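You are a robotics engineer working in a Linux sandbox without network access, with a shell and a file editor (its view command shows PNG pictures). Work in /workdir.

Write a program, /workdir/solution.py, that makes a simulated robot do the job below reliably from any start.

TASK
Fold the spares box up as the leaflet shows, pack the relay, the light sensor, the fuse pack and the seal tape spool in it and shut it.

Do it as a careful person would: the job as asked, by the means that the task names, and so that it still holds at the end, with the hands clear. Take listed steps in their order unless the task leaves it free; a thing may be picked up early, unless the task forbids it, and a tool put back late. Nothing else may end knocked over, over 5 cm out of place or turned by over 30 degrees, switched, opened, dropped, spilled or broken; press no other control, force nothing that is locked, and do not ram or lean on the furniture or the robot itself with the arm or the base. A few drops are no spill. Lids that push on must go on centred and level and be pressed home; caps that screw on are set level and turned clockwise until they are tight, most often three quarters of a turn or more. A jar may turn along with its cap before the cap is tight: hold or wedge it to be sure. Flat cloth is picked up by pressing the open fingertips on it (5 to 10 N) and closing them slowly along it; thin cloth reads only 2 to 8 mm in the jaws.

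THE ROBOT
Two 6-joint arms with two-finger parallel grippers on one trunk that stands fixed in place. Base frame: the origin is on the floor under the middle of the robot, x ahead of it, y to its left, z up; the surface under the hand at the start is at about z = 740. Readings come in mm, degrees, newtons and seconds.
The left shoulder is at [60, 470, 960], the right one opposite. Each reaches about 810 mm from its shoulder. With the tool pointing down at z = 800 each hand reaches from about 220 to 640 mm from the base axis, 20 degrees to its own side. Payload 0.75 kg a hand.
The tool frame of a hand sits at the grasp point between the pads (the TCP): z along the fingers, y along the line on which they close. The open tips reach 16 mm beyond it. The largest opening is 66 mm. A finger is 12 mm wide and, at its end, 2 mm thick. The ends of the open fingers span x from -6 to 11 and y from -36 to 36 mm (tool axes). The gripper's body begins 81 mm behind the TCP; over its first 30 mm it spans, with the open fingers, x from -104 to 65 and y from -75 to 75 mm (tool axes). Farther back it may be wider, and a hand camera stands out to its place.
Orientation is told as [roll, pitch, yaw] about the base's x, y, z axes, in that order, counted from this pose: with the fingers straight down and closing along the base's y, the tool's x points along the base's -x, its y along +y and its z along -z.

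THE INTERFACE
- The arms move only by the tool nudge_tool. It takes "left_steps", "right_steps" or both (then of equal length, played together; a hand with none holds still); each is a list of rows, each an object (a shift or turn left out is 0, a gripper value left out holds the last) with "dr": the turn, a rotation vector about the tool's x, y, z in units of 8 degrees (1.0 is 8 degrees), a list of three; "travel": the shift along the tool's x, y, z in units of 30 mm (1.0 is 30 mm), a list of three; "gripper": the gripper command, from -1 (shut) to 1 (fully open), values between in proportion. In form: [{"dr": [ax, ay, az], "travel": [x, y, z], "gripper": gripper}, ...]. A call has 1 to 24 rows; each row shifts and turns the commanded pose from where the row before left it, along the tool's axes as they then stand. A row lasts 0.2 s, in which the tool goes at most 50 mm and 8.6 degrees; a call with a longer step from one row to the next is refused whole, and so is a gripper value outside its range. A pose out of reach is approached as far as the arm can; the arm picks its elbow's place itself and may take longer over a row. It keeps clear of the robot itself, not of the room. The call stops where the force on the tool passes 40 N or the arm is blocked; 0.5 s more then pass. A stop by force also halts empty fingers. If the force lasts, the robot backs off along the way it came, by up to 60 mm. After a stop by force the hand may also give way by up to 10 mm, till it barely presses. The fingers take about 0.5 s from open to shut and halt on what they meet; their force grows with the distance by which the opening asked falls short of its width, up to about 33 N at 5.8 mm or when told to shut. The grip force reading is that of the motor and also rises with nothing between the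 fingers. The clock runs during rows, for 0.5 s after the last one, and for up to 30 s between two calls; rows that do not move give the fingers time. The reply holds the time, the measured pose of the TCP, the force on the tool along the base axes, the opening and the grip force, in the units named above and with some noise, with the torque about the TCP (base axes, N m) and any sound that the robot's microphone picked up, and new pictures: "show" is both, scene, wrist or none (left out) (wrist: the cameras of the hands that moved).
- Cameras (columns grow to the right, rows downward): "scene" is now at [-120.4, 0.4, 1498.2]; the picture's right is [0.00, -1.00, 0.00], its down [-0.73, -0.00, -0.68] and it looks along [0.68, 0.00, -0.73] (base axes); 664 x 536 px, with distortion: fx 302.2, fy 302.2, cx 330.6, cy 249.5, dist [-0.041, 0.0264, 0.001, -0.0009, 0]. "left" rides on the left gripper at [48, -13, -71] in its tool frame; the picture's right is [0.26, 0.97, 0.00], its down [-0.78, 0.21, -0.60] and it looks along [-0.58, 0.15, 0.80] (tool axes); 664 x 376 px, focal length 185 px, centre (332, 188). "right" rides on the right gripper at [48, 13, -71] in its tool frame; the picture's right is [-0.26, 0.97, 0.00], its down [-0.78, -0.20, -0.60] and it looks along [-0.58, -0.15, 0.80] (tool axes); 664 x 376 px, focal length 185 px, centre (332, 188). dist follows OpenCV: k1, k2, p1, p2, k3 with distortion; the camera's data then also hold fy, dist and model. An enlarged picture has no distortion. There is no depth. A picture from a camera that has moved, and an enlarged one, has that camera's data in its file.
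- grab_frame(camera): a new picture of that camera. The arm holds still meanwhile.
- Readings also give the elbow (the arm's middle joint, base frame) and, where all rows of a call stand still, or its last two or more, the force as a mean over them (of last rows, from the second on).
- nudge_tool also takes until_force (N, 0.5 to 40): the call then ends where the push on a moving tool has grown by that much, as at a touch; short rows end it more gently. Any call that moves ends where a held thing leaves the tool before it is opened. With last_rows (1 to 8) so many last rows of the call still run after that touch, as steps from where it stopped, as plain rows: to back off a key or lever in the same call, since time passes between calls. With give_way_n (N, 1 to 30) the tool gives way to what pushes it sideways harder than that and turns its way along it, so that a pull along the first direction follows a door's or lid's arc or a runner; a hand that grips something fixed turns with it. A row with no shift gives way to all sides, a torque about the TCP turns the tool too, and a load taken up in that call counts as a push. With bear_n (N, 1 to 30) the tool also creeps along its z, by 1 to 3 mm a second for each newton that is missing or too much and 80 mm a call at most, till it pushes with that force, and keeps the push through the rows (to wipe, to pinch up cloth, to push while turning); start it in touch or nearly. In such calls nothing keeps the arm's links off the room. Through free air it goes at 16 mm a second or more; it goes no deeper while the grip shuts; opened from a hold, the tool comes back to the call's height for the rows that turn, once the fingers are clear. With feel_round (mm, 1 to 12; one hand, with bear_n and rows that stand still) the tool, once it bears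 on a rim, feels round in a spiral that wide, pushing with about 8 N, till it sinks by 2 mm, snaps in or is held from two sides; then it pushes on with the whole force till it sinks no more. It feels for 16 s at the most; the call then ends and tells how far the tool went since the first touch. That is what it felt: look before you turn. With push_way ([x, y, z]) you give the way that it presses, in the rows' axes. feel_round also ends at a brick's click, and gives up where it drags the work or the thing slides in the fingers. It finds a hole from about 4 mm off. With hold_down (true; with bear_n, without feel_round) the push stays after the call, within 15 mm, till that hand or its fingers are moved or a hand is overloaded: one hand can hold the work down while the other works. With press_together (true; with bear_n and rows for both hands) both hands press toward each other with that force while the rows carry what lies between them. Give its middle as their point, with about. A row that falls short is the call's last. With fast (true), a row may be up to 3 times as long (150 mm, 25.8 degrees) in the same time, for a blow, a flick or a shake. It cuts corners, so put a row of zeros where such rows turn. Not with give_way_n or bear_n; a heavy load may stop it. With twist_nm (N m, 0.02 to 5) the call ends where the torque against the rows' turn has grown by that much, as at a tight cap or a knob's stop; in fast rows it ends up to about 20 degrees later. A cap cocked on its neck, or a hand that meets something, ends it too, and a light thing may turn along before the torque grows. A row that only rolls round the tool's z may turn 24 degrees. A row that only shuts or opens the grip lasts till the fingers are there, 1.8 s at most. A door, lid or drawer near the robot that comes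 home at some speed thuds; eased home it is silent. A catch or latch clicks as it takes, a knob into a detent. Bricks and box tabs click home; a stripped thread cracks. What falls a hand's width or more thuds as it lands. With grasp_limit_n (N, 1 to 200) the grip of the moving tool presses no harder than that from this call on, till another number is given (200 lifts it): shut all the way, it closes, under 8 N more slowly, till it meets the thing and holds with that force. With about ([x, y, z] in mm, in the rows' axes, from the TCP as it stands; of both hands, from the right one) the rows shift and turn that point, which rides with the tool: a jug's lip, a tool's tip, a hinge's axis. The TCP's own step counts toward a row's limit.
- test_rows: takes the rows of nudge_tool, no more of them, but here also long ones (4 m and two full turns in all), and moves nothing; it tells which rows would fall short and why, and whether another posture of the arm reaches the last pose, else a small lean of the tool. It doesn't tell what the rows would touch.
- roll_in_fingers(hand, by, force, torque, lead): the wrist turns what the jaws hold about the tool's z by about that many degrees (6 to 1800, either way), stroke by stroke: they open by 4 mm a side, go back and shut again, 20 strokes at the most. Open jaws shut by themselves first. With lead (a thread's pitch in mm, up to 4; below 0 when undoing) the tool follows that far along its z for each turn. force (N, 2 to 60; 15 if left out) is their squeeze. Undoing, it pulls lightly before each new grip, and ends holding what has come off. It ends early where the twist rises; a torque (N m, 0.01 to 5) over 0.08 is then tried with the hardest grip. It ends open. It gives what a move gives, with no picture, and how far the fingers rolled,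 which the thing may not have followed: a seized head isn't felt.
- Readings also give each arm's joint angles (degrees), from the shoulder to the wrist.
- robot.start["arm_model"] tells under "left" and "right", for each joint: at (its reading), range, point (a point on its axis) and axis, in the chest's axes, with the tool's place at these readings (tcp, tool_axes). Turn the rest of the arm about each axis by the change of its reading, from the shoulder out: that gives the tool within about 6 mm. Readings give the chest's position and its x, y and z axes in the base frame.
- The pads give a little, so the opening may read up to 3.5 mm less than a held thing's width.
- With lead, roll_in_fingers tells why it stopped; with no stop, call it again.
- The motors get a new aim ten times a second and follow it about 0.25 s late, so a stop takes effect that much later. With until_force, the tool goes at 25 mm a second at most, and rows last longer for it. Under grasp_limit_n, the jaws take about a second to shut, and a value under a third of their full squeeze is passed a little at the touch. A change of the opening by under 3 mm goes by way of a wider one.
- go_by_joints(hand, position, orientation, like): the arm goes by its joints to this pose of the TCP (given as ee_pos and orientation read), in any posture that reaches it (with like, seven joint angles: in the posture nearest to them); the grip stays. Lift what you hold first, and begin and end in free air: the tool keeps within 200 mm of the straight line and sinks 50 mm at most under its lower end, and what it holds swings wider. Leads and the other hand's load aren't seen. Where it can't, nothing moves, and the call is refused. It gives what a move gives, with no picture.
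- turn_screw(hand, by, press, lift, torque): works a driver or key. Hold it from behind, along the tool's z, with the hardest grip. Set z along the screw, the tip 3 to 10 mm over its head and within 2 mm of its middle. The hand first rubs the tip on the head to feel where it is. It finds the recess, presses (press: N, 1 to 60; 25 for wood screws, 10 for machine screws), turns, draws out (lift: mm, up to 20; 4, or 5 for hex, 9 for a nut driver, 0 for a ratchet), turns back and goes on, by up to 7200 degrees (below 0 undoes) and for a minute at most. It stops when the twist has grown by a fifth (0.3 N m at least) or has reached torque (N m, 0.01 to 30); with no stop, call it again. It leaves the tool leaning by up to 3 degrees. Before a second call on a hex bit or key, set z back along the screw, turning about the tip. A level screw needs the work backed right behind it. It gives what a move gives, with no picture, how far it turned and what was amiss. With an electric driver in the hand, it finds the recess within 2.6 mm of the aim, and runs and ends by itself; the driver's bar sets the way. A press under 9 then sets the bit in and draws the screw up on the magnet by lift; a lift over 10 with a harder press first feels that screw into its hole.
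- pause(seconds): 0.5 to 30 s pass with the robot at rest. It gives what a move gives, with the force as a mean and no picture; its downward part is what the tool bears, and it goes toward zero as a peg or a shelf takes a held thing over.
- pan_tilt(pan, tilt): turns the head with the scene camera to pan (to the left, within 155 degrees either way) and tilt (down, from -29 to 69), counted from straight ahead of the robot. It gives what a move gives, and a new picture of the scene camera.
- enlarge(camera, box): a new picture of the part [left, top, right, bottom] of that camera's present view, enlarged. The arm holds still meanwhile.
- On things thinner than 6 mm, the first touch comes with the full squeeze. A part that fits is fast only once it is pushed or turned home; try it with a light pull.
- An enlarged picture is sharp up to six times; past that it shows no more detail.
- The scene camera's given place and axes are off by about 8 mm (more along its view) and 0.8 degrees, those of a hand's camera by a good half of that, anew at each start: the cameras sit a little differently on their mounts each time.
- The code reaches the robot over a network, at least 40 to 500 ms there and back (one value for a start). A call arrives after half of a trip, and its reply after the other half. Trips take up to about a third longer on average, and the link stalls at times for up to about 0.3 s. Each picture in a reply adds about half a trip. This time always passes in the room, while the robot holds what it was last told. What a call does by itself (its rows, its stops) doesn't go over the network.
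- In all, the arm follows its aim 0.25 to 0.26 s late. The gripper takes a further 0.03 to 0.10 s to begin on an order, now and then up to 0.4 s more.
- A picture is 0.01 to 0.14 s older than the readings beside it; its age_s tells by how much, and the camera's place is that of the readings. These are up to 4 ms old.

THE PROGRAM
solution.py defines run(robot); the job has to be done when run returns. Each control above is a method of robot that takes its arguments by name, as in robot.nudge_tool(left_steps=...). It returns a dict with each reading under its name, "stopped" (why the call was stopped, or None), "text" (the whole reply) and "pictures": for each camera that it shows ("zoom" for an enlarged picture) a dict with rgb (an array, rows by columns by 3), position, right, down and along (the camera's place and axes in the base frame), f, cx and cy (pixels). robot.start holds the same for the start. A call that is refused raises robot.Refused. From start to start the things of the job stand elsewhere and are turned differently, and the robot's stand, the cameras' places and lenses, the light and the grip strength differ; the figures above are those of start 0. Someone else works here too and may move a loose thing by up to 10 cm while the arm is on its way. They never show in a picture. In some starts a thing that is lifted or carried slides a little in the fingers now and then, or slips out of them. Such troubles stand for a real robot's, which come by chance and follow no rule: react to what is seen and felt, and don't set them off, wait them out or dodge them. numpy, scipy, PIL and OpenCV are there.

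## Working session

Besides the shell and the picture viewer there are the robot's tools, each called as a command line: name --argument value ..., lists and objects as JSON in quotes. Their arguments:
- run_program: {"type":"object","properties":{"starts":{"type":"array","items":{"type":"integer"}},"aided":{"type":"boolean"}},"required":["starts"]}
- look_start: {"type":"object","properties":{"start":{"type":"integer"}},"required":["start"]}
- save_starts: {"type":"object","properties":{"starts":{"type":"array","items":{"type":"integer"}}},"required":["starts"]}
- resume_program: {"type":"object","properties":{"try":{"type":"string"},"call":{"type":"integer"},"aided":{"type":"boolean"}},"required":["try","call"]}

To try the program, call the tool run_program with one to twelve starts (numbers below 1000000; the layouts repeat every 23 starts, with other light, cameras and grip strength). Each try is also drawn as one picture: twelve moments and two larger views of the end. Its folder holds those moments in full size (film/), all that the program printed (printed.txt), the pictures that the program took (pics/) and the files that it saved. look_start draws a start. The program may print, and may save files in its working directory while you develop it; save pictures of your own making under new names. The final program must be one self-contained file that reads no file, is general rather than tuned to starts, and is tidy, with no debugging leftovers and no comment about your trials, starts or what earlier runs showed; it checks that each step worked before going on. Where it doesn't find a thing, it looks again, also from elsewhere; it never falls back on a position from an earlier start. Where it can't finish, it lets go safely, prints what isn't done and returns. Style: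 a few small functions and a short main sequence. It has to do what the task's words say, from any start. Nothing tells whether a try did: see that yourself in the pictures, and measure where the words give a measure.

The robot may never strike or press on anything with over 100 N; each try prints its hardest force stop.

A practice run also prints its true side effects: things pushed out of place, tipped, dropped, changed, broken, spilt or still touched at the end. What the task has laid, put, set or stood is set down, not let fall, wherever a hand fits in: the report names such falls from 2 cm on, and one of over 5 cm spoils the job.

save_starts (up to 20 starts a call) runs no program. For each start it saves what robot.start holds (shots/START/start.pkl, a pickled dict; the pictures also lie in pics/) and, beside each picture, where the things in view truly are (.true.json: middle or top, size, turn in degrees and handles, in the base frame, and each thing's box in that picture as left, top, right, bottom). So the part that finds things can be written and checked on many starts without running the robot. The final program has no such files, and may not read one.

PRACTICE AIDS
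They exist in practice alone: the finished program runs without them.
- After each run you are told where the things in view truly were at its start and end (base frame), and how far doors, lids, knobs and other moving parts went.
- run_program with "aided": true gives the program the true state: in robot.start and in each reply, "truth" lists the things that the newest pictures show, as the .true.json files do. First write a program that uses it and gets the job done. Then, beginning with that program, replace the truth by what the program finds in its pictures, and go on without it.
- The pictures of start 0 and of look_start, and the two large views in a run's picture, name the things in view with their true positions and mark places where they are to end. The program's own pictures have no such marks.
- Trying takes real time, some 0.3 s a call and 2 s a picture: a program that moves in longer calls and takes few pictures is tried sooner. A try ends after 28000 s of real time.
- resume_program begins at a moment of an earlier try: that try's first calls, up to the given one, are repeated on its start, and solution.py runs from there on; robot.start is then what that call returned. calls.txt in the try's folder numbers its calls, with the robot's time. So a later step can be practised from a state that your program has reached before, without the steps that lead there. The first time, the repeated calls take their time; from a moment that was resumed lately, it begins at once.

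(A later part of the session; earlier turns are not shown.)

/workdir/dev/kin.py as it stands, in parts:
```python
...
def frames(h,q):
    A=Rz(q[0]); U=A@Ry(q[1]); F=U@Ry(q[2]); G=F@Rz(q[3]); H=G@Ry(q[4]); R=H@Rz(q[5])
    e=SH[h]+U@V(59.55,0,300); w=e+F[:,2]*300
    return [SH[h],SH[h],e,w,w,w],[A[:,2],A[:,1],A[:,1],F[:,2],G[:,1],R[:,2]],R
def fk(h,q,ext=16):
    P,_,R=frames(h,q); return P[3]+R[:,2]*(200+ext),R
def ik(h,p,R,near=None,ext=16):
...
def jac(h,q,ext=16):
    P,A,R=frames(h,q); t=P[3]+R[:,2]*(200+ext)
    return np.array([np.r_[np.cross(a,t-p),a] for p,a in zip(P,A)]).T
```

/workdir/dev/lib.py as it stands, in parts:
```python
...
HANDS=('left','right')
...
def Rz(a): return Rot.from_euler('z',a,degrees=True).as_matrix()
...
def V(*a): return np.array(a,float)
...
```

run_program --starts '[2,5,7]' --aided true

```text
start 2: the program ran to its end; ended at 177 s after 133 calls; force stops 0; side effects: none; picture: runs/006_start2/film.png
truly, at the start (base frame, mm): spares box middle [457.0, 67.0, 741.0], turned 166.0 degrees; relay middle [401.0, 311.0, 750.0], turned -75.0 degrees; spares box inside top [457.0, 66.0, 743.0], turned 166.0 degrees; light sensor middle [487.0, 387.0, 749.0], turned 1.0 degrees; fuse pack middle [388.0, -372.0, 749.0], turned -128.0 degrees; seal tape spool middle [557.0, -294.0, 748.0], turned -43.0 degrees; spares box lid middle [412.0, -113.0, 741.0], turned to -0.0 degrees (shut 90.0, open 0.0); spares box right lid wing middle [314.0, -92.0, 741.0], turned to 0.0 degrees (shut 90.0, open 0.0); spares box right front ear middle [374.0, 189.0, 741.0], turned to -0.0 degrees (shut 90.0, open 0.0); spares box lid flap middle [391.0, -197.0, 741.0], turned to 0.0 degrees (shut 90.0, open 0.0); spares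 box back wall middle [434.0, -26.0, 741.0], turned to -0.0 degrees (shut 90.0, open 0.0); spares box right side middle [350.0, 94.0, 741.0], turned to 0.0 degrees (shut 90.0, open 0.0); spares box left lid wing middle [509.0, -141.0, 741.0], turned to 0.0 degrees (shut 90.0, open 0.0); spares box front wall middle [480.0, 160.0, 741.0], turned to -0.0 degrees (shut 90.0, open 0.0); spares box wall top middle [487.0, 187.0, 741.0], turned to -0.0 degrees (shut 90.0, open 0.0); spares box right back ear middle [327.0, 2.0, 741.0], turned to 0.0 degrees (shut 90.0, open 0.0)
truly, at the end (base frame, mm): spares box middle [457.0, 67.0, 741.0], turned 166.0 degrees; relay middle [401.0, 311.0, 750.0], turned -75.0 degrees; spares box inside top [457.0, 66.0, 743.0], turned 166.0 degrees; light sensor middle [487.0, 387.0, 749.0], turned 1.0 degrees; fuse pack middle [388.0, -372.0, 749.0], turned -128.0 degrees; seal tape spool middle [557.0, -294.0, 748.0], turned -43.0 degrees; spares box right front ear middle [374.0, 189.0, 741.0], turned to -0.0 degrees (shut 90.0, open 0.0); spares box lid flap middle [391.0, -197.0, 741.0], turned to 0.0 degrees (shut 90.0, open 0.0); spares box inner wall middle [494.0, 213.0, 741.0], turned to 0.0 degrees (shut 90.0, open 0.0); spares box wall top middle [487.0, 187.0, 741.0], turned to -0.0 degrees (shut 90.0, open 0.0); spares box right lid wing middle [314.0, -92.0, 741.0], turned to 0.0 degrees (shut 90.0, open 0.0); spares box right side middle [350.0, 94.0, 741.0], turned to 0.0 degrees (shut 90.0, open 0.0); spares box lid middle [412.0, -113.0, 741.0], turned to -0.0 degrees (shut 90.0, open 0.0); spares box front wall middle [480.0, 160.0, 741.0], turned to -0.0 degrees (shut 90.0, open 0.0); spares box left lid wing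 middle [509.0, -141.0, 741.0], turned to 0.0 degrees (shut 90.0, open 0.0); spares box right back ear middle [327.0, 2.0, 741.0], turned to 0.0 degrees (shut 90.0, open 0.0)
truly, parts that move: spares box lid turns from 90 (shut) to 0 (open) degrees: -0 at the start, -0 to -0 on the way, -0 at the end; spares box right lid wing turns from 90 (shut) to 0 (open) degrees: 0 at the start, 0 to 0 on the way, 0 at the end; spares box right front ear turns from 90 (shut) to 0 (open) degrees: -0 at the start, -0 to -0 on the way, -0 at the end; spares box lid flap turns from 90 (shut) to 0 (open) degrees: 0 at the start, 0 to 0 on the way, 0 at the end; spares box back wall turns from 90 (shut) to 0 (open) degrees: -0 at the start, -0 to -0 on the way, -0 at the end; spares box right side turns from 90 (shut) to 0 (open) degrees: 0 at the start, 0 to 0 on the way, 0 at the end; spares box left lid wing turns from 90 (shut) to 0 (open) degrees: 0 at the start, 0 to 0 on the way, 0 at the end; spares box front wall turns from 90 (shut) to 0 (open) degrees: -0 at the start, -0 to -0 on the way, -0 at the end

start 5: the program ran to its end; ended at 166 s after 133 calls; force stops 0; side effects: none; picture: runs/006_start5/film.png
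truly, at the start (base frame, mm): spares box middle [423.0, 49.0, 741.0], turned 173.0 degrees; relay middle [259.0, 255.0, 750.0], turned 104.0 degrees; spares box inside top [423.0, 47.0, 743.0], turned 173.0 degrees; light sensor middle [550.0, 319.0, 749.0], turned -127.0 degrees; fuse pack middle [306.0, -318.0, 749.0], turned 38.0 degrees; seal tape spool middle [436.0, -391.0, 748.0], turned -22.0 degrees; spares box right lid wing middle [301.0, -127.0, 741.0], turned to 0.0 degrees (shut 90.0, open 0.0); spares box right front ear middle [325.0, 159.0, 741.0], turned to -0.0 degrees (shut 90.0, open 0.0); spares box lid middle [401.0, -136.0, 741.0], turned to -0.0 degrees (shut 90.0, open 0.0); spares box right back ear middle [302.0, -32.0, 741.0], turned to 0.0 degrees (shut 90.0, open 0.0); spares box right side middle [313.0, 62.0, 741.0], turned to 0.0 degrees (shut 90.0, open 0.0); spares box back wall middle [412.0, -46.0, 741.0], turned to -0.0 degrees (shut 90.0, open 0.0); spares box lid flap middle [390.0, -221.0, 741.0], turned to 0.0 degrees (shut 90.0, open 0.0); spares box front wall middle [435.0, 144.0, 741.0], turned to -0.0 degrees (shut 90.0, open 0.0); spares box wall top middle [438.0, 171.0, 741.0], turned to -0.0 degrees (shut 90.0, open 0.0); spares box inner wall middle [442.0, 198.0, 741.0], turned to 0.0 degrees (shut 90.0, open 0.0)
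truly, at the end (base frame, mm): spares box middle [423.0, 49.0, 741.0], turned 173.0 degrees; relay middle [259.0, 255.0, 750.0], turned 104.0 degrees; spares box inside top [423.0, 47.0, 743.0], turned 173.0 degrees; light sensor middle [550.0, 319.0, 749.0], turned -127.0 degrees; fuse pack middle [306.0, -318.0, 749.0], turned 38.0 degrees; spares box right back ear middle [302.0, -32.0, 741.0], turned to 0.0 degrees (shut 90.0, open 0.0); spares box left side middle [533.0, 35.0, 741.0], turned to 0.0 degrees (shut 90.0, open 0.0); spares box back wall middle [412.0, -46.0, 741.0], turned to -0.0 degrees (shut 90.0, open 0.0); spares box front wall middle [435.0, 144.0, 741.0], turned to -0.0 degrees (shut 90.0, open 0.0); spares box right lid wing middle [301.0, -127.0, 741.0], turned to 0.0 degrees (shut 90.0, open 0.0); spares box left back ear middle [521.0, -59.0, 741.0], turned to 0.0 degrees (shut 90.0, open 0.0); spares box wall top middle [438.0, 171.0, 741.0], turned to -0.0 degrees (shut 90.0, open 0.0); spares box left front ear middle [545.0, 132.0, 741.0], turned to -0.0 degrees (shut 90.0, open 0.0); spares box right side middle [313.0, 62.0, 741.0], turned to 0.0 degrees (shut 90.0, open 0.0); leaflet middle [717.0, -50.0, 873.0], turned -90.0 degrees; spares box inner wall middle [442.0, 198.0, 741.0], turned to 0.0 degrees (shut 90.0, open 0.0)
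truly, parts that move: spares box right lid wing turns from 90 (shut) to 0 (open) degrees: 0 at the start, 0 to 0 on the way, 0 at the end; spares box right front ear turns from 90 (shut) to 0 (open) degrees: -0 at the start, -0 to -0 on the way, -0 at the end; spares box lid turns from 90 (shut) to 0 (open) degrees: -0 at the start, -0 to -0 on the way, -0 at the end; spares box right back ear turns from 90 (shut) to 0 (open) degrees: 0 at the start, 0 to 0 on the way, 0 at the end; spares box right side turns from 90 (shut) to 0 (open) degrees: 0 at the start, 0 to 0 on the way, 0 at the end; spares box back wall turns from 90 (shut) to 0 (open) degrees: -0 at the start, -0 to -0 on the way, -0 at the end; spares box lid flap turns from 90 (shut) to 0 (open) degrees: 0 at the start, 0 to 0 on the way, 0 at the end; spares box front wall turns from 90 (shut) to 0 (open) degrees: -0 at the start, -0 to -0 on the way, -0 at the end
  NOTE left hand out of reach, approached as far as the arm can: row 10 (row 10: joint 6 at its end (1 is at the shoulder); short by 8.0 mm and 6.0 degrees)
  NOTE left hand out of reach, approached as far as the arm can: row 1 (row 1: joint 6 at its end (1 is at the shoulder); short by 9.0 mm and 1.0 degrees)
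  NOTE left hand out of reach, approached as far as the arm can: row 1 (row 1: joint 6 at its end (1 is at the shoulder); short by 5.0 mm and 6.0 degrees)
  NOTE left hand out of reach, approached as far as the arm can: row 1 (row 1: joint 6 at its end (1 is at the shoulder); short by 3.0 mm and 7.0 degrees)
  NOTE left hand out of reach, approached as far as the arm can: row 1 (row 1: joint 6 at its end (1 is at the shoulder); short by 10.0 mm and 1.0 degrees)
  NOTE left hand out of reach, approached as far as the arm can: row 13 (row 13: the arm is stretched; short by 11.0 mm and 3.0 degrees)
  NOTE right hand out of reach, approached as far as the arm can: row 8 (row 8: joint 6 at its end (1 is at the shoulder); short by 4.0 mm and 4.0 degrees)
  NOTE right hand out of reach, approached as far as the arm can: row 2 (row 2: joint 6 at its end (1 is at the shoulder); short by 10.0 mm and 1.0 degrees)
  NOTE right hand out of reach, approached as far as the arm can: row 1 (row 1: joint 6 at its end (1 is at the shoulder); short by 8.0 mm and 6.0 degrees)
  NOTE right hand out of reach, approached as far as the arm can: row 10 (row 10: joint 6 at its end (1 is at the shoulder); short by 2.0 mm and 4.0 degrees)
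  NOTE right hand out of reach, approached as far as the arm can: row 1 (row 1: joint 2, 6 at its end (1 is at the shoulder); short by 6.0 mm and 0.0 degrees)
  NOTE right hand out of reach, approached as far as the arm can: row 1 (row 1: joint 2, 6 at its end (1 is at the shoulder); short by 4.0 mm and 0.0 degrees)
  NOTE right hand out of reach, approached as far as the arm can: row 4 (row 4: joint 6 at its end (1 is at the shoulder); short by 6.0 mm and 6.0 degrees)

start 7: the program ran to its end; ended at 167 s after 134 calls; force stops 0; side effects: none; picture: runs/006_start7/film.png
truly, at the start (base frame, mm): spares box middle [415.0, -57.0, 741.0], turned -163.0 degrees; relay middle [479.0, 344.0, 750.0], turned -91.0 degrees; spares box inside top [415.0, -59.0, 743.0], turned -163.0 degrees; light sensor middle [326.0, 323.0, 749.0], turned -82.0 degrees; fuse pack middle [364.0, -365.0, 749.0], turned 154.0 degrees; seal tape spool middle [501.0, -415.0, 748.0], turned -161.0 degrees; spares box inner wall middle [371.0, 86.0, 741.0], turned to 0.0 degrees (shut 90.0, open 0.0); spares box wall top middle [379.0, 61.0, 741.0], turned to -0.0 degrees (shut 90.0, open 0.0); spares box front wall middle [387.0, 34.0, 741.0], turned to -0.0 degrees (shut 90.0, open 0.0); spares box right front ear middle [281.0, 4.0, 741.0], turned to -0.0 degrees (shut 90.0, open 0.0); spares box right back ear middle [337.0, -181.0, 741.0], turned to 0.0 degrees (shut 90.0, open 0.0); spares box right side middle [309.0, -90.0, 741.0], turned to 0.0 degrees (shut 90.0, open 0.0); spares box left front ear middle [492.0, 68.0, 741.0], turned to -0.0 degrees (shut 90.0, open 0.0); spares box back wall middle [443.0, -149.0, 741.0], turned to -0.0 degrees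 (shut 90.0, open 0.0); spares box right lid wing middle [375.0, -267.0, 741.0], turned to 0.0 degrees (shut 90.0, open 0.0); spares box lid middle [470.0, -235.0, 741.0], turned to -0.0 degrees (shut 90.0, open 0.0)
truly, at the end (base frame, mm): spares box middle [415.0, -57.0, 741.0], turned -163.0 degrees; relay middle [479.0, 344.0, 750.0], turned -91.0 degrees; spares box inside top [415.0, -59.0, 743.0], turned -163.0 degrees; light sensor middle [326.0, 323.0, 749.0], turned -82.0 degrees; fuse pack middle [364.0, -365.0, 749.0], turned 154.0 degrees; seal tape spool middle [501.0, -415.0, 748.0], turned -161.0 degrees; spares box front wall middle [387.0, 34.0, 741.0], turned to -0.0 degrees (shut 90.0, open 0.0); spares box right front ear middle [281.0, 4.0, 741.0], turned to -0.0 degrees (shut 90.0, open 0.0); spares box wall top middle [379.0, 61.0, 741.0], turned to -0.0 degrees (shut 90.0, open 0.0); spares box right side middle [309.0, -90.0, 741.0], turned to 0.0 degrees (shut 90.0, open 0.0); spares box inner wall middle [371.0, 86.0, 741.0], turned to 0.0 degrees (shut 90.0, open 0.0); spares box left front ear middle [492.0, 68.0, 741.0], turned to -0.0 degrees (shut 90.0, open 0.0); spares box back wall middle [443.0, -149.0, 741.0], turned to -0.0 degrees (shut 90.0, open 0.0); spares box left side middle [521.0, -25.0, 741.0], turned to 0.0 degrees (shut 90.0, open 0.0); spares box right back ear middle [337.0, -181.0, 741.0], turned to 0.0 degrees (shut 90.0, open 0.0); spares box left back ear middle [549.0, -116.0, 741.0], turned to 0.0 degrees (shut 90.0, open 0.0)
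truly, parts that move: spares box inner wall turns from 90 (shut) to 0 (open) degrees: 0 at the start, 0 to 0 on the way, 0 at the end; spares box wall top turns from 90 (shut) to 0 (open) degrees: -0 at the start, -0 to -0 on the way, -0 at the end; spares box front wall turns from 90 (shut) to 0 (open) degrees: -0 at the start, -0 to -0 on the way, -0 at the end; spares box right front ear turns from 90 (shut) to 0 (open) degrees: -0 at the start, -0 to -0 on the way, -0 at the end; spares box right back ear turns from 90 (shut) to 0 (open) degrees: 0 at the start, 0 to 0 on the way, 0 at the end; spares box right side turns from 90 (shut) to 0 (open) degrees: 0 at the start, 0 to 0 on the way, 0 at the end; spares box left front ear turns from 90 (shut) to 0 (open) degrees: -0 at the start, -0 to -0 on the way, -0 at the end; spares box back wall turns from 90 (shut) to 0 (open) degrees: -0 at the start, -0 to -0 on the way, -0 at the end
  NOTE left hand out of reach, approached as far as the arm can: row 9 (row 9: joint 6 at its end (1 is at the shoulder); short by 3.0 mm and 4.0 degrees)
  NOTE left hand out of reach, approached as far as the arm can: row 1 (row 1: joint 6 at its end (1 is at the shoulder); short by 2.0 mm and 6.0 degrees)
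  NOTE left hand out of reach, approached as far as the arm can: row 1 (row 1: joint 6 at its end (1 is at the shoulder); short by 1.0 mm and 3.0 degrees)
  NOTE left hand out of reach, approached as far as the arm can: row 1 (row 1: joint 6 at its end (1 is at the shoulder); short by 6.0 mm and 6.0 degrees)
  NOTE left hand out of reach, approached as far as the arm can: row 19 (row 19: the arm is stretched; short by 3.0 mm and 3.0 degrees)
  NOTE left hand out of reach, approached as far as the arm can: row 1 (row 1: the arm is stretched; short by 29.0 mm and 6.0 degrees)
  NOTE left hand out of reach, approached as far as the arm can: row 3 (row 3: the arm is stretched; short by 14.0 mm and 7.0 degrees)
  NOTE left hand out of reach, approached as far as the arm can: row 1 (row 1: the arm is stretched; short by 15.0 mm and 0.0 degrees)
  NOTE left hand out of reach, approached as far as the arm can: row 2 (row 2: joint 6 at its end (1 is at the shoulder); short by 5.0 mm and 4.0 degrees)
  NOTE left hand out of reach, approached as far as the arm can: row 4 (row 4: the arm is stretched; short by 7.0 mm and 2.0 degrees)
  NOTE right hand out of reach, approached as far as the arm can: row 3 (row 3: the arm would meet the other arm; short by 28.0 mm and 3.0 degrees)
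  NOTE the right wrist leant on something, up to 5 N
  NOTE right hand out of reach, approached as far as the arm can: row 1 (row 1: the arm would meet the other arm; short by 19.0 mm and 0.0 degrees)
  NOTE right hand out of reach, approached as far as the arm can: row 18 (row 18: the arm is stretched; short by 5.0 mm and 6.0 degrees)
```

```bash
cd /workdir; cat > an1.py <<'EOF'
exec(open('dev/lib.py').read()); exec(open('dev/kin.py').read())
D=pickle.load(open('runs/006_start2/cal.pkl','rb'))
np.set_printoptions(precision=2)
for h in HANDS:
    L=[l for l in D['log'] if l['h']==h]
    e=np.array([np.r_[fk(h,l['q'])[0]-l['pose'][0],np.degrees(Rot.from_matrix(fk(h,l['q'])[1]@l['pose'][1].T).as_rotvec())] for l in L]); print('fk err',e.mean(0),e.std(0))
    prev=None
    for l in L[:18]:
        qc=ik(h,*l['cmd'],near=l['q'])
        print(l['q'].round(),l['q']-qc, '' if prev is None else (qc-prev).round(1)); prev=qc
EOF
python3 an1.py
```

```text
fk err [ 0.    0.02 -0.27  0.02  0.01 -0.04] [0.28 0.28 0.38 0.05 0.06 0.05]
[-46.  27.  99.  -5.  46.  83.] [ 0.21 -0.42  0.36  0.41  0.09 -0.83] 
[-48.  30.  96.  -5.  45.  82.] [ 0.12 -0.41  0.16  0.26  0.2  -0.31] [-1.6  3.  -2.3  0.3 -0.8 -1.7]
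[-49.  30.  96.  -5.  46.  81.] [ 0.37  0.44  0.31  0.01 -0.11  0.43] [-1.4 -0.8 -0.2  0.4  0.9 -1.6]
[-60.  47.  46.   1.  86.  -1.] [ 0.18  0.01 -0.24  0.53  0.45  0.31] [-10.8  17.4 -50.    5.2  39.6 -81.6]
[-61.  52.  39.   1.  88.  -2.] [ 0.19  0.47 -0.9   0.51  0.74  0.31] [-1.1  4.4 -5.8  0.   1.4 -1.1]
[-61.  50.  44.   1.  86.  -2.] [ 0.04  1.91 -1.37  0.51  0.78  0.16] [ 0.2 -3.8  5.2 -0.  -1.3  0.1]
[-37.  41.  78. -17.  50. -25.] [ 0.01  0.99 -1.25 -0.12  0.88  0.51] [ 24.1  -8.1  34.2 -17.4 -36.2 -22.8]
[-37.  42.  76. -17.  51. -25.] [ 0.12 -0.14 -0.01 -0.29  0.54  0.61] [-0.1  2.1 -3.1  0.3  0.9 -0.5]
[-38.  40.  81. -17.  48. -25.] [ 0.4   1.36 -1.16 -0.09  0.91  0.59] [-1.  -3.3  6.2 -0.5 -3.   0. ]
[-43.  21.  91.  -5.  62.  64.] [ 0.41  0.9  -0.56 -0.03  0.13 -0.29] [ -5.3 -18.5   8.9  12.2  14.9  89.8]
[-43.  21.  87.  -5.  66.  65.] [-0.31 -0.14  0.35 -0.01  0.07 -0.26] [ 1.3  1.1 -4.3 -0.   3.3  1.1]
[-44.  20.  93.  -5.  61.  64.] [ 0.31  1.05 -0.71  0.02  0.23  0.19] [-1.4 -2.4  6.9 -0.  -4.6 -1.1]
[-41.  36.  66.  -0.  75. -37.] [-0.22 -0.24  0.38 -0.23  0.11  0.54] [   2.8   17.4  -28.5    4.7   13.9 -101.6]
[-41.  37.  67.  -0.  73. -37.] [ 0.   -0.07 -1.05 -0.24  0.58  0.45] [-0.2  0.5  2.2  0.  -2.8 -0.2]
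[-43.  37.  65.  -0.  75. -39.] [ 0.18 -0.02  0.19 -0.36  0.29  0.27] [-1.8 -0.  -2.8  0.1  2.9 -1.8]
[-64.  41.  62.   5.  71.  28.] [ 0.17 -0.37  0.73  0.41 -0.08 -0.21] [-20.9   4.3  -3.9   4.3  -4.   68. ]
[-63.  41.  62.   5.  70.  29.] [-0.35  0.63 -0.85  0.47  0.45 -0.33] [ 0.8 -0.9  2.5 -0.1 -1.6  0.7]
[-66.  41.  60.   5.  72.  27.] [ 0.16  0.01 -0.13  0.47  0.35  0.19] [-2.8  1.2 -3.4  0.3  2.4 -2.7]
fk err [ 0.05  0.04 -0.24 -0.04 -0.01  0.03] [0.28 0.26 0.34 0.05 0.06 0.05]
[53. 58. 40. -1. 78. -7.] [-0.13  0.47 -1.   -0.32  1.02  0.05] 
[53. 66. 25. -1. 84. -7.] [-0.06  1.41 -3.93 -0.34  2.01  0.1 ] [ -0.1   6.5 -12.    0.    5.5  -0.2]
[53. 71. 16. -1. 88. -7.] [-0.14  3.69 -8.26 -0.33  4.26 -0.06] [ 0.1  3.1 -4.9 -0.   1.8  0.1]
[62. 35. 71. -6. 67. 10.] [ 0.07  1.01  1.58 -0.42 -0.36 -0.14] [  9.  -33.   44.8  -5.1 -16.6  17. ]
[64. 35. 69. -7. 67. 12.] [ 0.23 -0.37  1.66 -0.47 -0.79  0.04] [ 2.2  1.3 -1.5 -0.4  0.4  2.3]
[60. 37. 63. -6. 71.  8.] [ 0.12 -0.58  1.03 -0.46 -0.27  0.33] [-4.6  2.3 -6.1  0.9  3.3 -5.2]
[59. 38. 66.  6. 56. 56.] [-0.13  0.6  -0.64 -0.48  0.59  0.03] [ -0.8  -0.6   5.4  11.4 -16.1  48.4]
[58. 43. 57.  5. 60. 56.] [ 0.26  0.13 -0.54 -0.63  0.81  0.42] [-0.8  5.6 -9.7  0.   4.2 -0.4]
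[58. 39. 69.  6. 53. 55.] [-0.31  1.41 -0.84 -0.42  0.53  0.05] [ 0.5 -5.5 12.2  0.3 -6.7 -0.3]
[  50.   38.   75.   16.   35. -106.] [ 0.22 -0.34  0.22 -0.23  0.48  0.01] [  -8.3    1.6    5.2    9.5  -18.3 -160.7]
[  48.   38.   76.   18.   35. -109.] [ 0.    1.02 -0.74 -0.25  0.43  0.18] [-2.4 -1.4  1.8  2.2  0.3 -3.9]
[  50.   39.   76.   17.   32. -108.] [-0.03 -0.31 -0.92 -0.23  0.82 -0.13] [ 2.2  1.9  0.8 -0.7 -3.2  2. ]
[ 44.  20. 103.  11.  22. -56.] [ 0.06  0.96 -0.71  0.73  0.34 -1.24] [ -6.3 -20.8  26.   -6.9  -9.4  53.1]
[ 46.  22. 100.   7.  22. -50.] [-0.06 -0.39  0.43  0.48  0.47 -1.02] [ 2.5  4.3 -3.7 -3.7 -0.8  5.5]
[ 42.  20. 104.  14.  21. -59.] [-0.    0.85 -0.74  0.45  0.73 -0.77] [-3.7 -3.2  5.3  6.9 -1.5 -9.6]
[  33.   25.   95.   39.   48. -115.] [ 0.09 -0.17  0.25  0.46  0.21 -0.41] [-10.    5.1  -9.7  24.8  27.4 -55.8]
[  34.   25.   94.   38.   47. -113.] [-0.16 -0.48  0.63  0.63  0.21 -0.93] [ 1.3  1.  -1.7 -0.6 -0.2  1.8]
[  34.   24.   94.   37.   50. -111.] [ 0.21  0.84  0.26  0.56  0.01 -0.7 ] [-0.4 -3.1  0.4 -1.4  2.4  1.9]
```

```bash
cd /workdir; cat > dev/vis.py <<'EOF'
from scipy.optimize import least_squares
from scipy.ndimage import map_coordinates
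HALF=[(0,-173.7),(31,-173.7),(32,-176.8),(63,-176.8),(64,-173.7),(81,-173.7),(83.7,-126.4),(83.7,-119.6),(87.5,-119.6),(90.5,-127.5),(122.5,-127.5),(132.5,-109.7),(132.5,-68.2),(134.6,-68.2),
 (134.6,68.2),(132.5,68.2),(132.5,103.4),(122,123),(90.5,123),(87.5,119.6),(83,119.6),(83,126.4),(95,132),(109,148),(122,171),(122,229.7),(83,245),(83,252.7),(76.8,252.7),(65.7,291.7),(0,291.7)]
OUT=np.array(HALF+[(-u,v) for u,v in HALF[-2:0:-1]])
def edge_points(poly=OUT,gap=4):
    P=[];N=[];I=[]
    for i,(a,b) in enumerate(zip(poly,np.roll(poly,-1,0))):
        L=np.linalg.norm(b-a)
        if L<15 or (abs(a[0])<110 and abs(b[0])<110 and 125<a[1]<172) or (125<min(a[1],b[1])<170): continue
        t=(b-a)/L
        for s in np.arange(3,L-2.9,gap): P.append(np.r_[a+t*s,3]);N.append([t[1],-t[0],0]);I.append(i)
    return np.array(P),np.array(N),np.array(I)
def camera_axes(c): return np.stack([c['right'],c['down'],c['along']],1)
def fit_blank(c,R,t,reaches=(30,15,8,4,3),dbg=None):
    "R,t: box -> camera"
    rgb=c['rgb'].astype(np.float32); ch=cv2.GaussianBlur(rgb[...,0]-rgb[...,2],(0,0),.8); lum=rgb.mean(2); H,W=ch.shape
    P,N,I=edge_points()
    def pr(X,R,t):
        Y=X@R.T+t; z=np.maximum(Y[:,2:],1); return Y[:,:2]/z*c['f']+[c['cx'],c['cy']]
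    for reach in reaches:
        a=pr(P,R,t); T=pr(P+np.cross(N,[0,0,1]),R,t)-a; n=np.stack([T[:,1],-T[:,0]],1); n/=np.linalg.norm(n,axis=1)[:,None]+1e-9
        n*=np.sign(((pr(P+N,R,t)-a)*n).sum(1))[:,None]
        s=np.arange(-reach-2,reach+2.1,.5); X=a[:,None]+s[None,:,None]*n[:,None]
        pro=map_coordinates(ch,[X[...,1],X[...,0]],order=1,mode='nearest'); g=pro[:,:-4]-pro[:,4:]
        k=g[:,1:-1].argmax(1)+1; r=np.arange(len(P)); g0,g1,g2=g[r,k-1],g[r,k],g[r,k+1]
        off=s[k+2]+.5*np.clip(.5*(g0-g2)/np.minimum(g0-2*g1+g2,-1e-6),-1,1); E=a+off[:,None]*n
        o=E+n*7; out=map_coordinates(lum,[o[:,1],o[:,0]],order=1,mode='nearest'); i_=E-n*3; inn=map_coordinates(lum,[i_[:,1],i_[:,0]],order=1,mode='nearest')
        ok=(g1>12)&(out>inn*.8)&(E[:,0]>3)&(E[:,1]>3)&(E[:,0]<W-4)&(E[:,1]<H-4)
        if ok.sum()<30: return None
        f=lambda x:((pr(P[ok],Rot.from_rotvec(x[:3]/300).as_matrix()@R,t+x[3:])-E[ok])*n[ok]).sum(1)
        sol=least_squares(lambda x:np.r_[f(x),x*.02],np.zeros(6),loss='cauchy',f_scale=reach/6)
        x=sol.x; res=f(x); R=Rot.from_rotvec(x[:3]/300).as_matrix()@R; t=t+x[3:]
    if dbg is not None:
        dbg.update(I=I[ok],res=res,scale=np.abs(((pr(P+N,R,t)-pr(P,R,t))*n).sum(1))[ok],E=E[ok],a=pr(P,R,t),cov=np.linalg.inv(sol.jac.T@sol.jac))
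    return R,t,int((np.abs(res)<1).sum()),int(ok.sum())
EOF
cat > an2.py <<'EOF'
exec(open('dev/lib.py').read()); exec(open('dev/kin.py').read()); exec(open('dev/vis.py').read())
from collections import defaultdict
def true_box(T):
    c=V(*T['spares box']['centre'][:2],740); yaw=T['spares box']['yaw']
    M={'lid':(0,186.1),'front wall':(0,-95.6),'inner wall':(0,-150.2),'lid flap':(0,272.3),'right side':(110.6,0),'back wall':(0,95.6),'wall top':(0,-123),'spares box':(0,0)}
    f=lambda x:np.concatenate([(Rz(x[2])[:2,:2]@V(*M[k])+x[:2]-T[k]['centre'][:2]) for k in M if k in T])
    x=least_squares(f,[c[0],c[1],yaw]).x; return V(x[0],x[1],740),Rz(x[2])
ALL={}; res=defaultdict(list); ims=[]
for s in (2,5,7):
    D=pickle.load(open(f'runs/006_start{s}/cal.pkl','rb')); c,B=true_box(D['pics'][0]['truth']); ALL[s]=[]
    for p in D['pics']:
        k=p['pic']; C=camera_axes(k); d={}
        r=fit_blank(k,C.T@B,C.T@(c-k['position']),dbg=d)
        if r is None: print('none'); continue
        R,t,n,m=r; Ct=B@R.T; pt=c-Ct@t
        dR=Rot.from_matrix(Ct@C.T); 
        if p['h']!='scene': tip=pt+dR.as_matrix()@(p['pose'][0]-k['position'])-p['pose'][0]
        else: tip=0
        if s==2: print(s,p['h'],n,m,'cam',pt-k['position'],np.degrees(dR.as_rotvec()),'tip',tip,p.get('q',V(0)).round())
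        if n>.85*m and n>80:
            for i,e,sc in zip(d['I'],d['res'],d['scale']):
                if abs(e)<2 and sc>.7: res[i].append(-e/sc)
            ALL[s].append(dict(h=p['h'],q=p.get('q'),C=Ct,p=pt,pic={a:b for a,b in k.items() if a!='rgb'},pose=p.get('pose'),cov=d['cov'],R=R,t=t,c=c,B=B))
        im=k['rgb'][...,::-1].copy()
        for e in d['a']: cv2.circle(im,tuple(np.clip(e,-9,999).round().astype(int)),1,(0,0,255))
        if p['h']!='scene': ims.append(im)
    print(s,len(ALL[s]))
pickle.dump(ALL,open('pnp.pkl','wb'))
for i in sorted(res): print(i,OUT[i],OUT[(i+1)%len(OUT)],len(res[i]),round(np.median(res[i]),2),end=' | ')
cv2.imwrite('pics/m.png',np.vstack([np.hstack(ims[i:i+3]) for i in (0,18)]))
EOF
python3 an2.py
```

```text
2 scene 275 289 cam [-4.4  4.1  5.5] [ 0.9 -0.2  0.7] tip 0 [0.]
2 left 168 168 cam [ 2.2 -8.2 -1.1] [ 1.1 -3.6 -1.6] tip [ 5.7 -6.3 -2.9] [-46.  27.  99.  -5.  46.  83.]
2 left 170 177 cam [-4.6 -4.  -7.5] [ 1.  -5.1  0.5] tip [ 3.2 -2.  -4.4] [-60.  47.  46.   1.  86.  -1.]
2 left 106 109 cam [-7.3 -4.8 -8.1] [ 2.9 -2.9 -0.8] tip [-3.2 -1.3 -6.1] [-37.  41.  78. -17.  50. -25.]
2 left 203 203 cam [ 0.3 -6.9 -2. ] [ 1.8 -4.3 -0.6] tip [ 5.7 -4.4 -3.5] [-43.  21.  91.  -5.  62.  64.]
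2 left 125 132 cam [-4.7 -5.3 -6.1] [ 2.8 -3.8  0. ] tip [ 0.8 -1.1 -2. ] [-41.  36.  66.  -0.  75. -37.]
2 left 148 148 cam [-1.6 -5.8 -4.5] [ 0.3 -4.9 -0.2] tip [ 5.  -5.5 -2.8] [-64.  41.  62.   5.  71.  28.]
2 left 98 98 cam [-1.4 -8.1 -2.6] [ 0.3 -3.9 -0.8] tip [ 1.6 -7.9 -2.2] [-57.  49.  61.  -1.  45.  56.]
2 left 118 118 cam [-3.1 -3.9 -7.8] [ 1.2 -4.2 -0.5] tip [ 1.2 -2.8 -7.2] [-56.  44.  67. -12.  53.  26.]
2 left 149 149 cam [-0.3 -5.9 -4.3] [ 1.6 -4.1 -0.1] tip [ 4.6 -3.9 -6.4] [-50.  36.  72. -13.  62.  62.]
2 left 121 128 cam [-1.  -2.9 -4.1] [ 1.5 -4.  -1.2] tip [ 3.3 -2.  -1.8] [-45.  39.  77.   2.  52.  15.]
2 left 148 148 cam [-1.7 -6.5 -4.1] [ 1.7 -3.8 -0.9] tip [ 1.4 -5.1 -4.3] [-43.  28.  92. -13.  42.  49.]
2 left 178 178 cam [-11.2  -6.1  -8.6] [ 1.6 -3.3 -1.1] tip [-6.2 -4.7 -5.6] [-52.  32.  88. -11.  41. -67.]
2 left 127 127 cam [-6.6 -6.3 -7.1] [ 1.5 -3.8 -0.7] tip [-2.5 -5.6 -2.3] [-50.  38.  71.   7.  50. -46.]
2 left 131 132 cam [-5.8 -5.  -8.4] [ 1.8 -4.   0.1] tip [-0.8 -2.6 -4.3] [-49.  48.  51.  -1.  64. -31.]
2 left 162 162 cam [-11.8  -9.8  -4.4] [ 0.4 -2.9 -2.1] tip [ -7.5 -11.8  -0.8] [ -61.   14.  113.   23.   34. -111.]
2 left 126 126 cam [-0.3 -6.6 -3.4] [ 1.5 -4.  -0.4] tip [ 4.5 -4.6 -5.2] [-48.  47.  64. -10.  60.  66.]
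2 right 130 130 cam [-11.    2.6   4.8] [ 2.1  0.1 -4.2] tip [-8.4  2.7  6.1] [53. 58. 40. -1. 78. -7.]
2 right 173 173 cam [-15.2  -0.1  -1.2] [ 1.   0.9 -4.2] tip [-13.8  -2.5  -1.3] [62. 35. 71. -6. 67. 10.]
2 right 227 227 cam [-7.5  6.9  9.5] [ 1.8  1.3 -4.2] tip [-8.2  5.2  8.7] [59. 38. 66.  6. 56. 56.]
2 right 115 115 cam [-6.6 -9.7  0.4] [ 3.6  1.7 -4.3] tip [-2.2 -5.1  5.8] [  50.   38.   75.   16.   35. -106.]
2 right 158 158 cam [-9.6 -2.8  2. ] [ 3.5  1.  -4.4] tip [-4.1 -3.5  6.1] [ 44.  20. 103.  11.  22. -56.]
2 right 211 211 cam [-5.7 -7.8  2.2] [ 2.   1.4 -4.9] tip [ 0.9 -5.1  5.6] [  33.   25.   95.   39.   48. -115.]
2 right 186 186 cam [-12.2   5.5   5.1] [ 2.2 -0.2 -4.5] tip [-9.1  3.5  6.7] [44. 21. 92.  0. 52.  0.]
2 right 134 134 cam [-12.2  -1.3   0.5] [ 3.8  0.5 -3.5] tip [-9.3 -0.4  3.7] [ 56.  43.  60. -20.  58. -20.]
2 right 150 150 cam [-11.4  -5.6   1.8] [ 3.6 -0.  -3.9] tip [-7.2 -1.8  5.7] [ 49.  35.  82. -13.  45. -66.]
2 right 144 144 cam [-4.   5.7 11. ] [ 2.9  1.6 -3.9] tip [-6.9  5.3  8.6] [ 53.  27.  94. -18.  27. 109.]
2 right 139 139 cam [-11.   -0.4   5.6] [ 1.5  0.8 -4.9] tip [-5.4 -1.   7.2] [ 50.  42.  74.  28.  49. -36.]
2 right 171 171 cam [-10.2  -3.1   4.2] [ 2.1  0.  -4.8] tip [-4.6 -0.3  6.7] [ 44.  31.  86.  12.  56. -68.]
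2 right 192 192 cam [-13.2   5.4   4.6] [ 2.4  0.4 -4. ] tip [-11.6   3.7   5.4] [59. 34. 69. -8. 62. 26.]
2 right 144 147 cam [-12.6  -2.5   1.7] [ 3.1  0.5 -4.3] tip [-7.8 -1.3  5.3] [ 55.  39.  78.  -2.  42. -38.]
2 right 152 152 cam [-12.    1.5   4.5] [ 2.7  0.8 -4.5] tip [-7.9  0.4  6.8] [ 51.  36.  75.   4.  46. -16.]
2 right 147 153 cam [-2.5  4.3 12.2] [ 2.4  2.  -4. ] tip [-4.6  3.6 10.6] [54. 43. 72.  7. 32. 80.]
2 33
5 33
7 31
0 [   0.  -173.7] [  31.  -173.7] 77 -0.04 | 2 [  32.  -176.8] [  63.  -176.8] 72 -0.12 | 4 [  64.  -173.7] [  81.  -173.7] 28 -0.05 | 5 [  81.  -173.7] [  83.7 -126.4] 212 0.01 | 9 [  90.5 -127.5] [ 122.5 -127.5] 78 1.5 | 10 [ 122.5 -127.5] [ 132.5 -109.7] 79 0.13 | 11 [ 132.5 -109.7] [132.5 -68.2] 255 0.13 | 13 [134.6 -68.2] [134.6  68.2] 1333 -0.05 | 15 [132.5  68.2] [132.5 103.4] 303 0.07 | 16 [132.5 103.4] [122. 123.] 192 0.22 | 17 [122. 123.] [ 90.5 123. ] 286 -0.02 | 24 [122. 171.] [122.  229.7] 431 -0.04 | 25 [122.  229.7] [ 83. 245.] 112 0.1 | 28 [ 76.8 252.7] [ 65.7 291.7] 98 0.07 | 29 [ 65.7 291.7] [  0.  291.7] 108 -0.03 | 30 [  0.  291.7] [-65.7 291.7] 173 -0.01 | 31 [-65.7 291.7] [-76.8 252.7] 118 0.03 | 34 [-83. 245.] [-122.   229.7] 88 0.08 | 35 [-122.   229.7] [-122.  171.] 179 -0.02 | 42 [-90.5 123. ] [-122.  123.] 288 -0.06 | 43 [-122.  123.] [-132.5  103.4] 109 0.22 | 44 [-132.5  103.4] [-132.5   68.2] 123 0.09 | 46 [-134.6   68.2] [-134.6  -68.2] 441 -0.05 | 48 [-132.5  -68.2] [-132.5 -109.7] 109 0.07 | 49 [-132.5 -109.7] [-122.5 -127.5] 49 0.21 | 50 [-122.5 -127.5] [ -90.5 -127.5] 147 0.44 | 54 [ -83.7 -126.4] [ -81.  -173.7] 208 0.02 | 55 [ -81.  -173.7] [ -64.  -173.7] 41 -0.04 | 57 [ -63.  -176.8] [ -32.  -176.8] 82 -0.1 | 59 [ -31.  -173.7] [   0.  -173.7] 92 -0.02 | 
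```

View /workdir/pics/m.png

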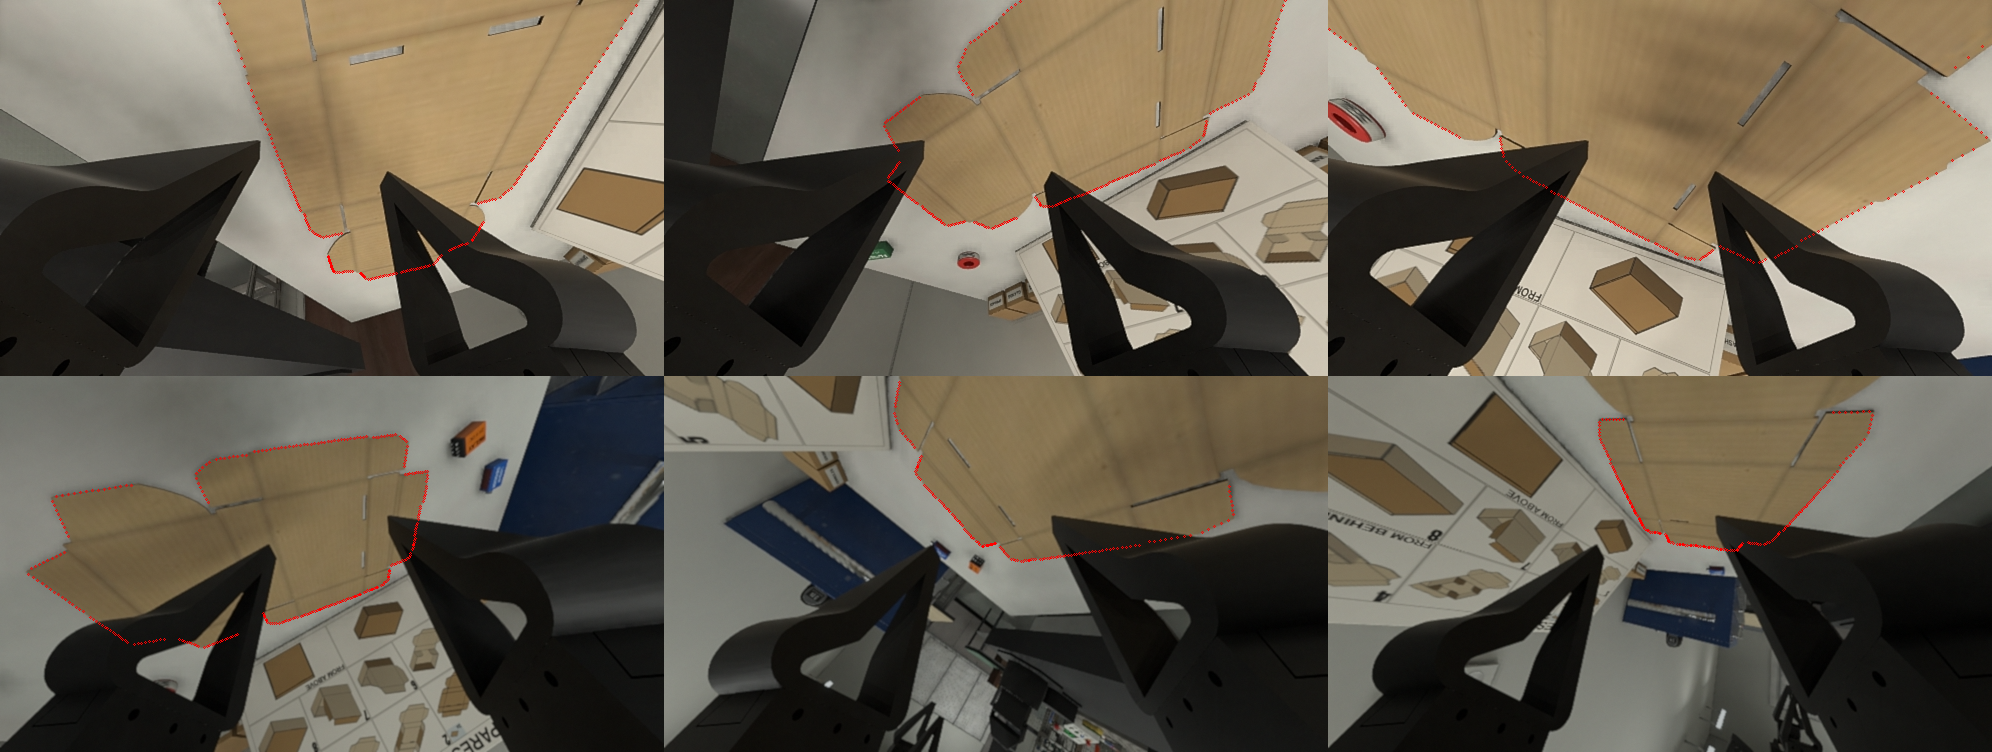

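```bash
cd /workdir; cat > an3.py <<'EOF'
exec(open('dev/lib.py').read()); exec(open('dev/kin.py').read()); exec(open('dev/vis.py').read())
np.set_printoptions(precision=2)
ALL=pickle.load(open('pnp.pkl','rb'))
def gtorque(h,q):
    P,A,R=frames(h,q); pts=[(P[1]+P[2])/2,(P[2]+P[3])/2,P[3]+R[:,2]*80]; ms=[.8,.9,.9]; first=[1,3,5]
    return np.array([sum(np.cross(pts[k]-P[j],V(0,0,-9.81*ms[k]))@A[j] for k in range(3) if j<=first[k])/1000 for j in range(6)])
for s in ALL:
  for h in HANDS:
    L=[a for a in ALL[s] if a['h']==h]
    def run(mask,show=False):
        def f(y):
            x=np.zeros(len(mask)); x[mask]=y; out=[]; raw=[]
            for a in L:
                p0,R0_=a['pose']; C=R0_.T@camera_axes(a['pic']); o=R0_.T@(a['pic']['position']-p0)
                p,R=fk(h,a['q']+x[:6]+x[12:18]*gtorque(h,a['q']))
                pc=p+R@(o+x[6:9])+x[18:21]; Cc=R@Rot.from_rotvec(np.radians(x[9:12])).as_matrix()@C
                Rm=Cc.T@a['B']; tm=Cc.T@(a['c']-pc)
                e=np.r_[Rot.from_matrix(Rm@a['R'].T).as_rotvec()*300,tm-a['t']]
                Wt=np.linalg.cholesky(np.linalg.inv(a['cov']*.3+np.eye(6)*.3)).T
                out.append(Wt@e); raw.append(np.r_[pc-a['p'],np.degrees(Rot.from_matrix(Cc@a['C'].T).as_rotvec())])
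            f.raw=np.array(raw); f.x=x
            return np.r_[np.concatenate(out),y*.05]
        sol=least_squares(f,np.zeros(mask.sum()),loss='soft_l1'); f(sol.x)
        print(s,h,mask.sum(),'cost',round(sol.cost),'mad',np.median(abs(f.raw),0),'dq',f.x[:6],'cam',f.x[6:12],'flex',f.x[12:18][mask[12:18]],f.x[18:][mask[18:]])
    m=np.zeros(21,bool); m[:11]=True; m[11]=False; m[9:11]=True; run(m.copy())
    m[[13,14,16]]=True; run(m.copy())
    m[18:]=True; run(m.copy())
EOF
python3 an3.py
```

```text
2 left 11 cost 54 mad [0.74 0.78 0.59 0.04 0.13 0.12] dq [-1.78  0.35 -0.01  4.51 -1.59 -2.7 ] cam [ 2.61  2.84  1.34 -0.57 -0.2   0.  ] flex [] []
2 left 14 cost 52 mad [0.79 0.66 0.68 0.09 0.16 0.11] dq [-1.78 -0.14  0.78  4.47 -1.55 -2.67] cam [ 2.65  2.86  1.51 -0.59 -0.17  0.  ] flex [ 0.06 -0.22  0.07] []
2 left 17 cost 37 mad [0.42 0.48 0.51 0.05 0.09 0.09] dq [-1.09 -0.23  0.52  4.45 -1.35 -2.03] cam [ 2.83  2.87 -0.88 -0.52 -0.22  0.  ] flex [ 0.06 -0.18  0.06] [-5.06 -4.97 -3.36]
2 right 11 cost 84 mad [1.46 0.7  0.83 0.07 0.32 0.08] dq [-0.02 -0.9   0.98  1.56 -1.4   3.81] cam [ 4.7   4.24 -3.17  0.7  -0.37  0.  ] flex [] []
2 right 14 cost 77 mad [1.19 0.69 0.53 0.14 0.26 0.08] dq [ 0.   -1.46  0.55  1.48 -1.39  3.87] cam [ 4.69  4.26 -2.85  0.66 -0.37  0.  ] flex [ 0.05  0.15 -0.4 ] []
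2 right 17 cost 65 mad [0.89 0.41 0.33 0.07 0.18 0.06] dq [-0.41  0.15 -0.28  1.47 -1.13  3.48] cam [ 3.88  3.84 -4.15  0.64 -0.3   0.  ] flex [-0.01 -0.01 -0.41] [-7.27 -1.12  0.77]
5 left 11 cost 58 mad [1.5  0.71 1.03 0.14 0.34 0.05] dq [-1.98  0.08  0.29  4.51 -1.74 -0.92] cam [-8.59  1.05  5.09 -0.41  0.26  0.  ] flex [] []
5 left 14 cost 54 mad [1.43 0.93 1.01 0.16 0.31 0.06] dq [-2.01 -0.33  1.06  4.55 -1.68 -0.96] cam [-8.44  1.06  5.39 -0.42  0.25  0.  ] flex [ 0.04 -0.19 -0.5 ] []
5 left 17 cost 34 mad [1.01 0.39 0.76 0.07 0.14 0.07] dq [-1.37 -0.52  0.9   4.55 -1.49 -0.36] cam [-8.48  1.    4.45 -0.34  0.17  0.  ] flex [ 0.04 -0.19 -0.37] [-5.66 -3.42 -3.83]
5 right 11 cost 89 mad [1.22 1.64 1.29 0.1  0.17 0.05] dq [-1.03 -1.43  1.81  4.44 -2.26  1.38] cam [-2.54 -0.14  4.14 -0.27 -0.14  0.  ] flex [] []
5 right 14 cost 58 mad [0.84 1.53 0.55 0.14 0.08 0.04] dq [-0.99 -2.66  1.98  4.37 -2.17  1.46] cam [-2.32  0.15  4.83 -0.26 -0.16  0.  ] flex [ 0.12  0.01 -1.05] []
5 right 17 cost 23 mad [0.41 0.34 0.62 0.06 0.09 0.09] dq [-1.23 -0.46  0.38  4.44 -1.81  1.13] cam [-2.19  0.15  4.8  -0.21 -0.16  0.  ] flex [ 0.03 -0.09 -0.46] [-5.43 -5.02  2.19]
7 left 11 cost 57 mad [2.06 2.27 0.47 0.21 0.34 0.21] dq [-0.66  0.28 -0.04  1.74 -0.28  0.  ] cam [ 3.52  3.34 -6.61 -0.19 -0.1   0.  ] flex [] []
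7 left 14 cost 51 mad [1.75 2.43 0.51 0.23 0.28 0.24] dq [-0.69  0.37 -0.2   1.69 -0.24 -0.  ] cam [ 3.52  2.89 -7.35 -0.12 -0.06  0.  ] flex [-0.    0.03 -0.97] []
7 left 17 cost 46 mad [1.12 1.5  0.55 0.16 0.27 0.17] dq [-0.37  0.82 -0.36  1.76 -0.49  0.29] cam [ 3.7   1.72 -4.78 -0.28 -0.15  0.  ] flex [-0.02  0.08 -0.65] [-3.22 -2.12  5.86]
7 right 11 cost 23 mad [0.78 0.49 0.54 0.14 0.2  0.06] dq [ 0.34 -0.1   0.06 -0.4  -0.95  0.21] cam [-4.35 -0.97 -0.88  0.05 -0.32  0.  ] flex [] []
7 right 14 cost 21 mad [0.98 0.45 0.46 0.13 0.21 0.06] dq [ 0.33 -0.64  0.4  -0.39 -1.02  0.2 ] cam [-4.5  -0.96 -0.2   0.06 -0.29  0.  ] flex [ 0.05 -0.05  0.41] []
7 right 17 cost 19 mad [0.71 0.61 0.48 0.11 0.16 0.04] dq [ 0.13 -0.68  0.61 -0.42 -1.11  0.  ] cam [-4.33 -1.32  0.57 -0.02 -0.34  0.  ] flex [ 0.05 -0.07  0.51] [-1.08  2.    1.84]
```

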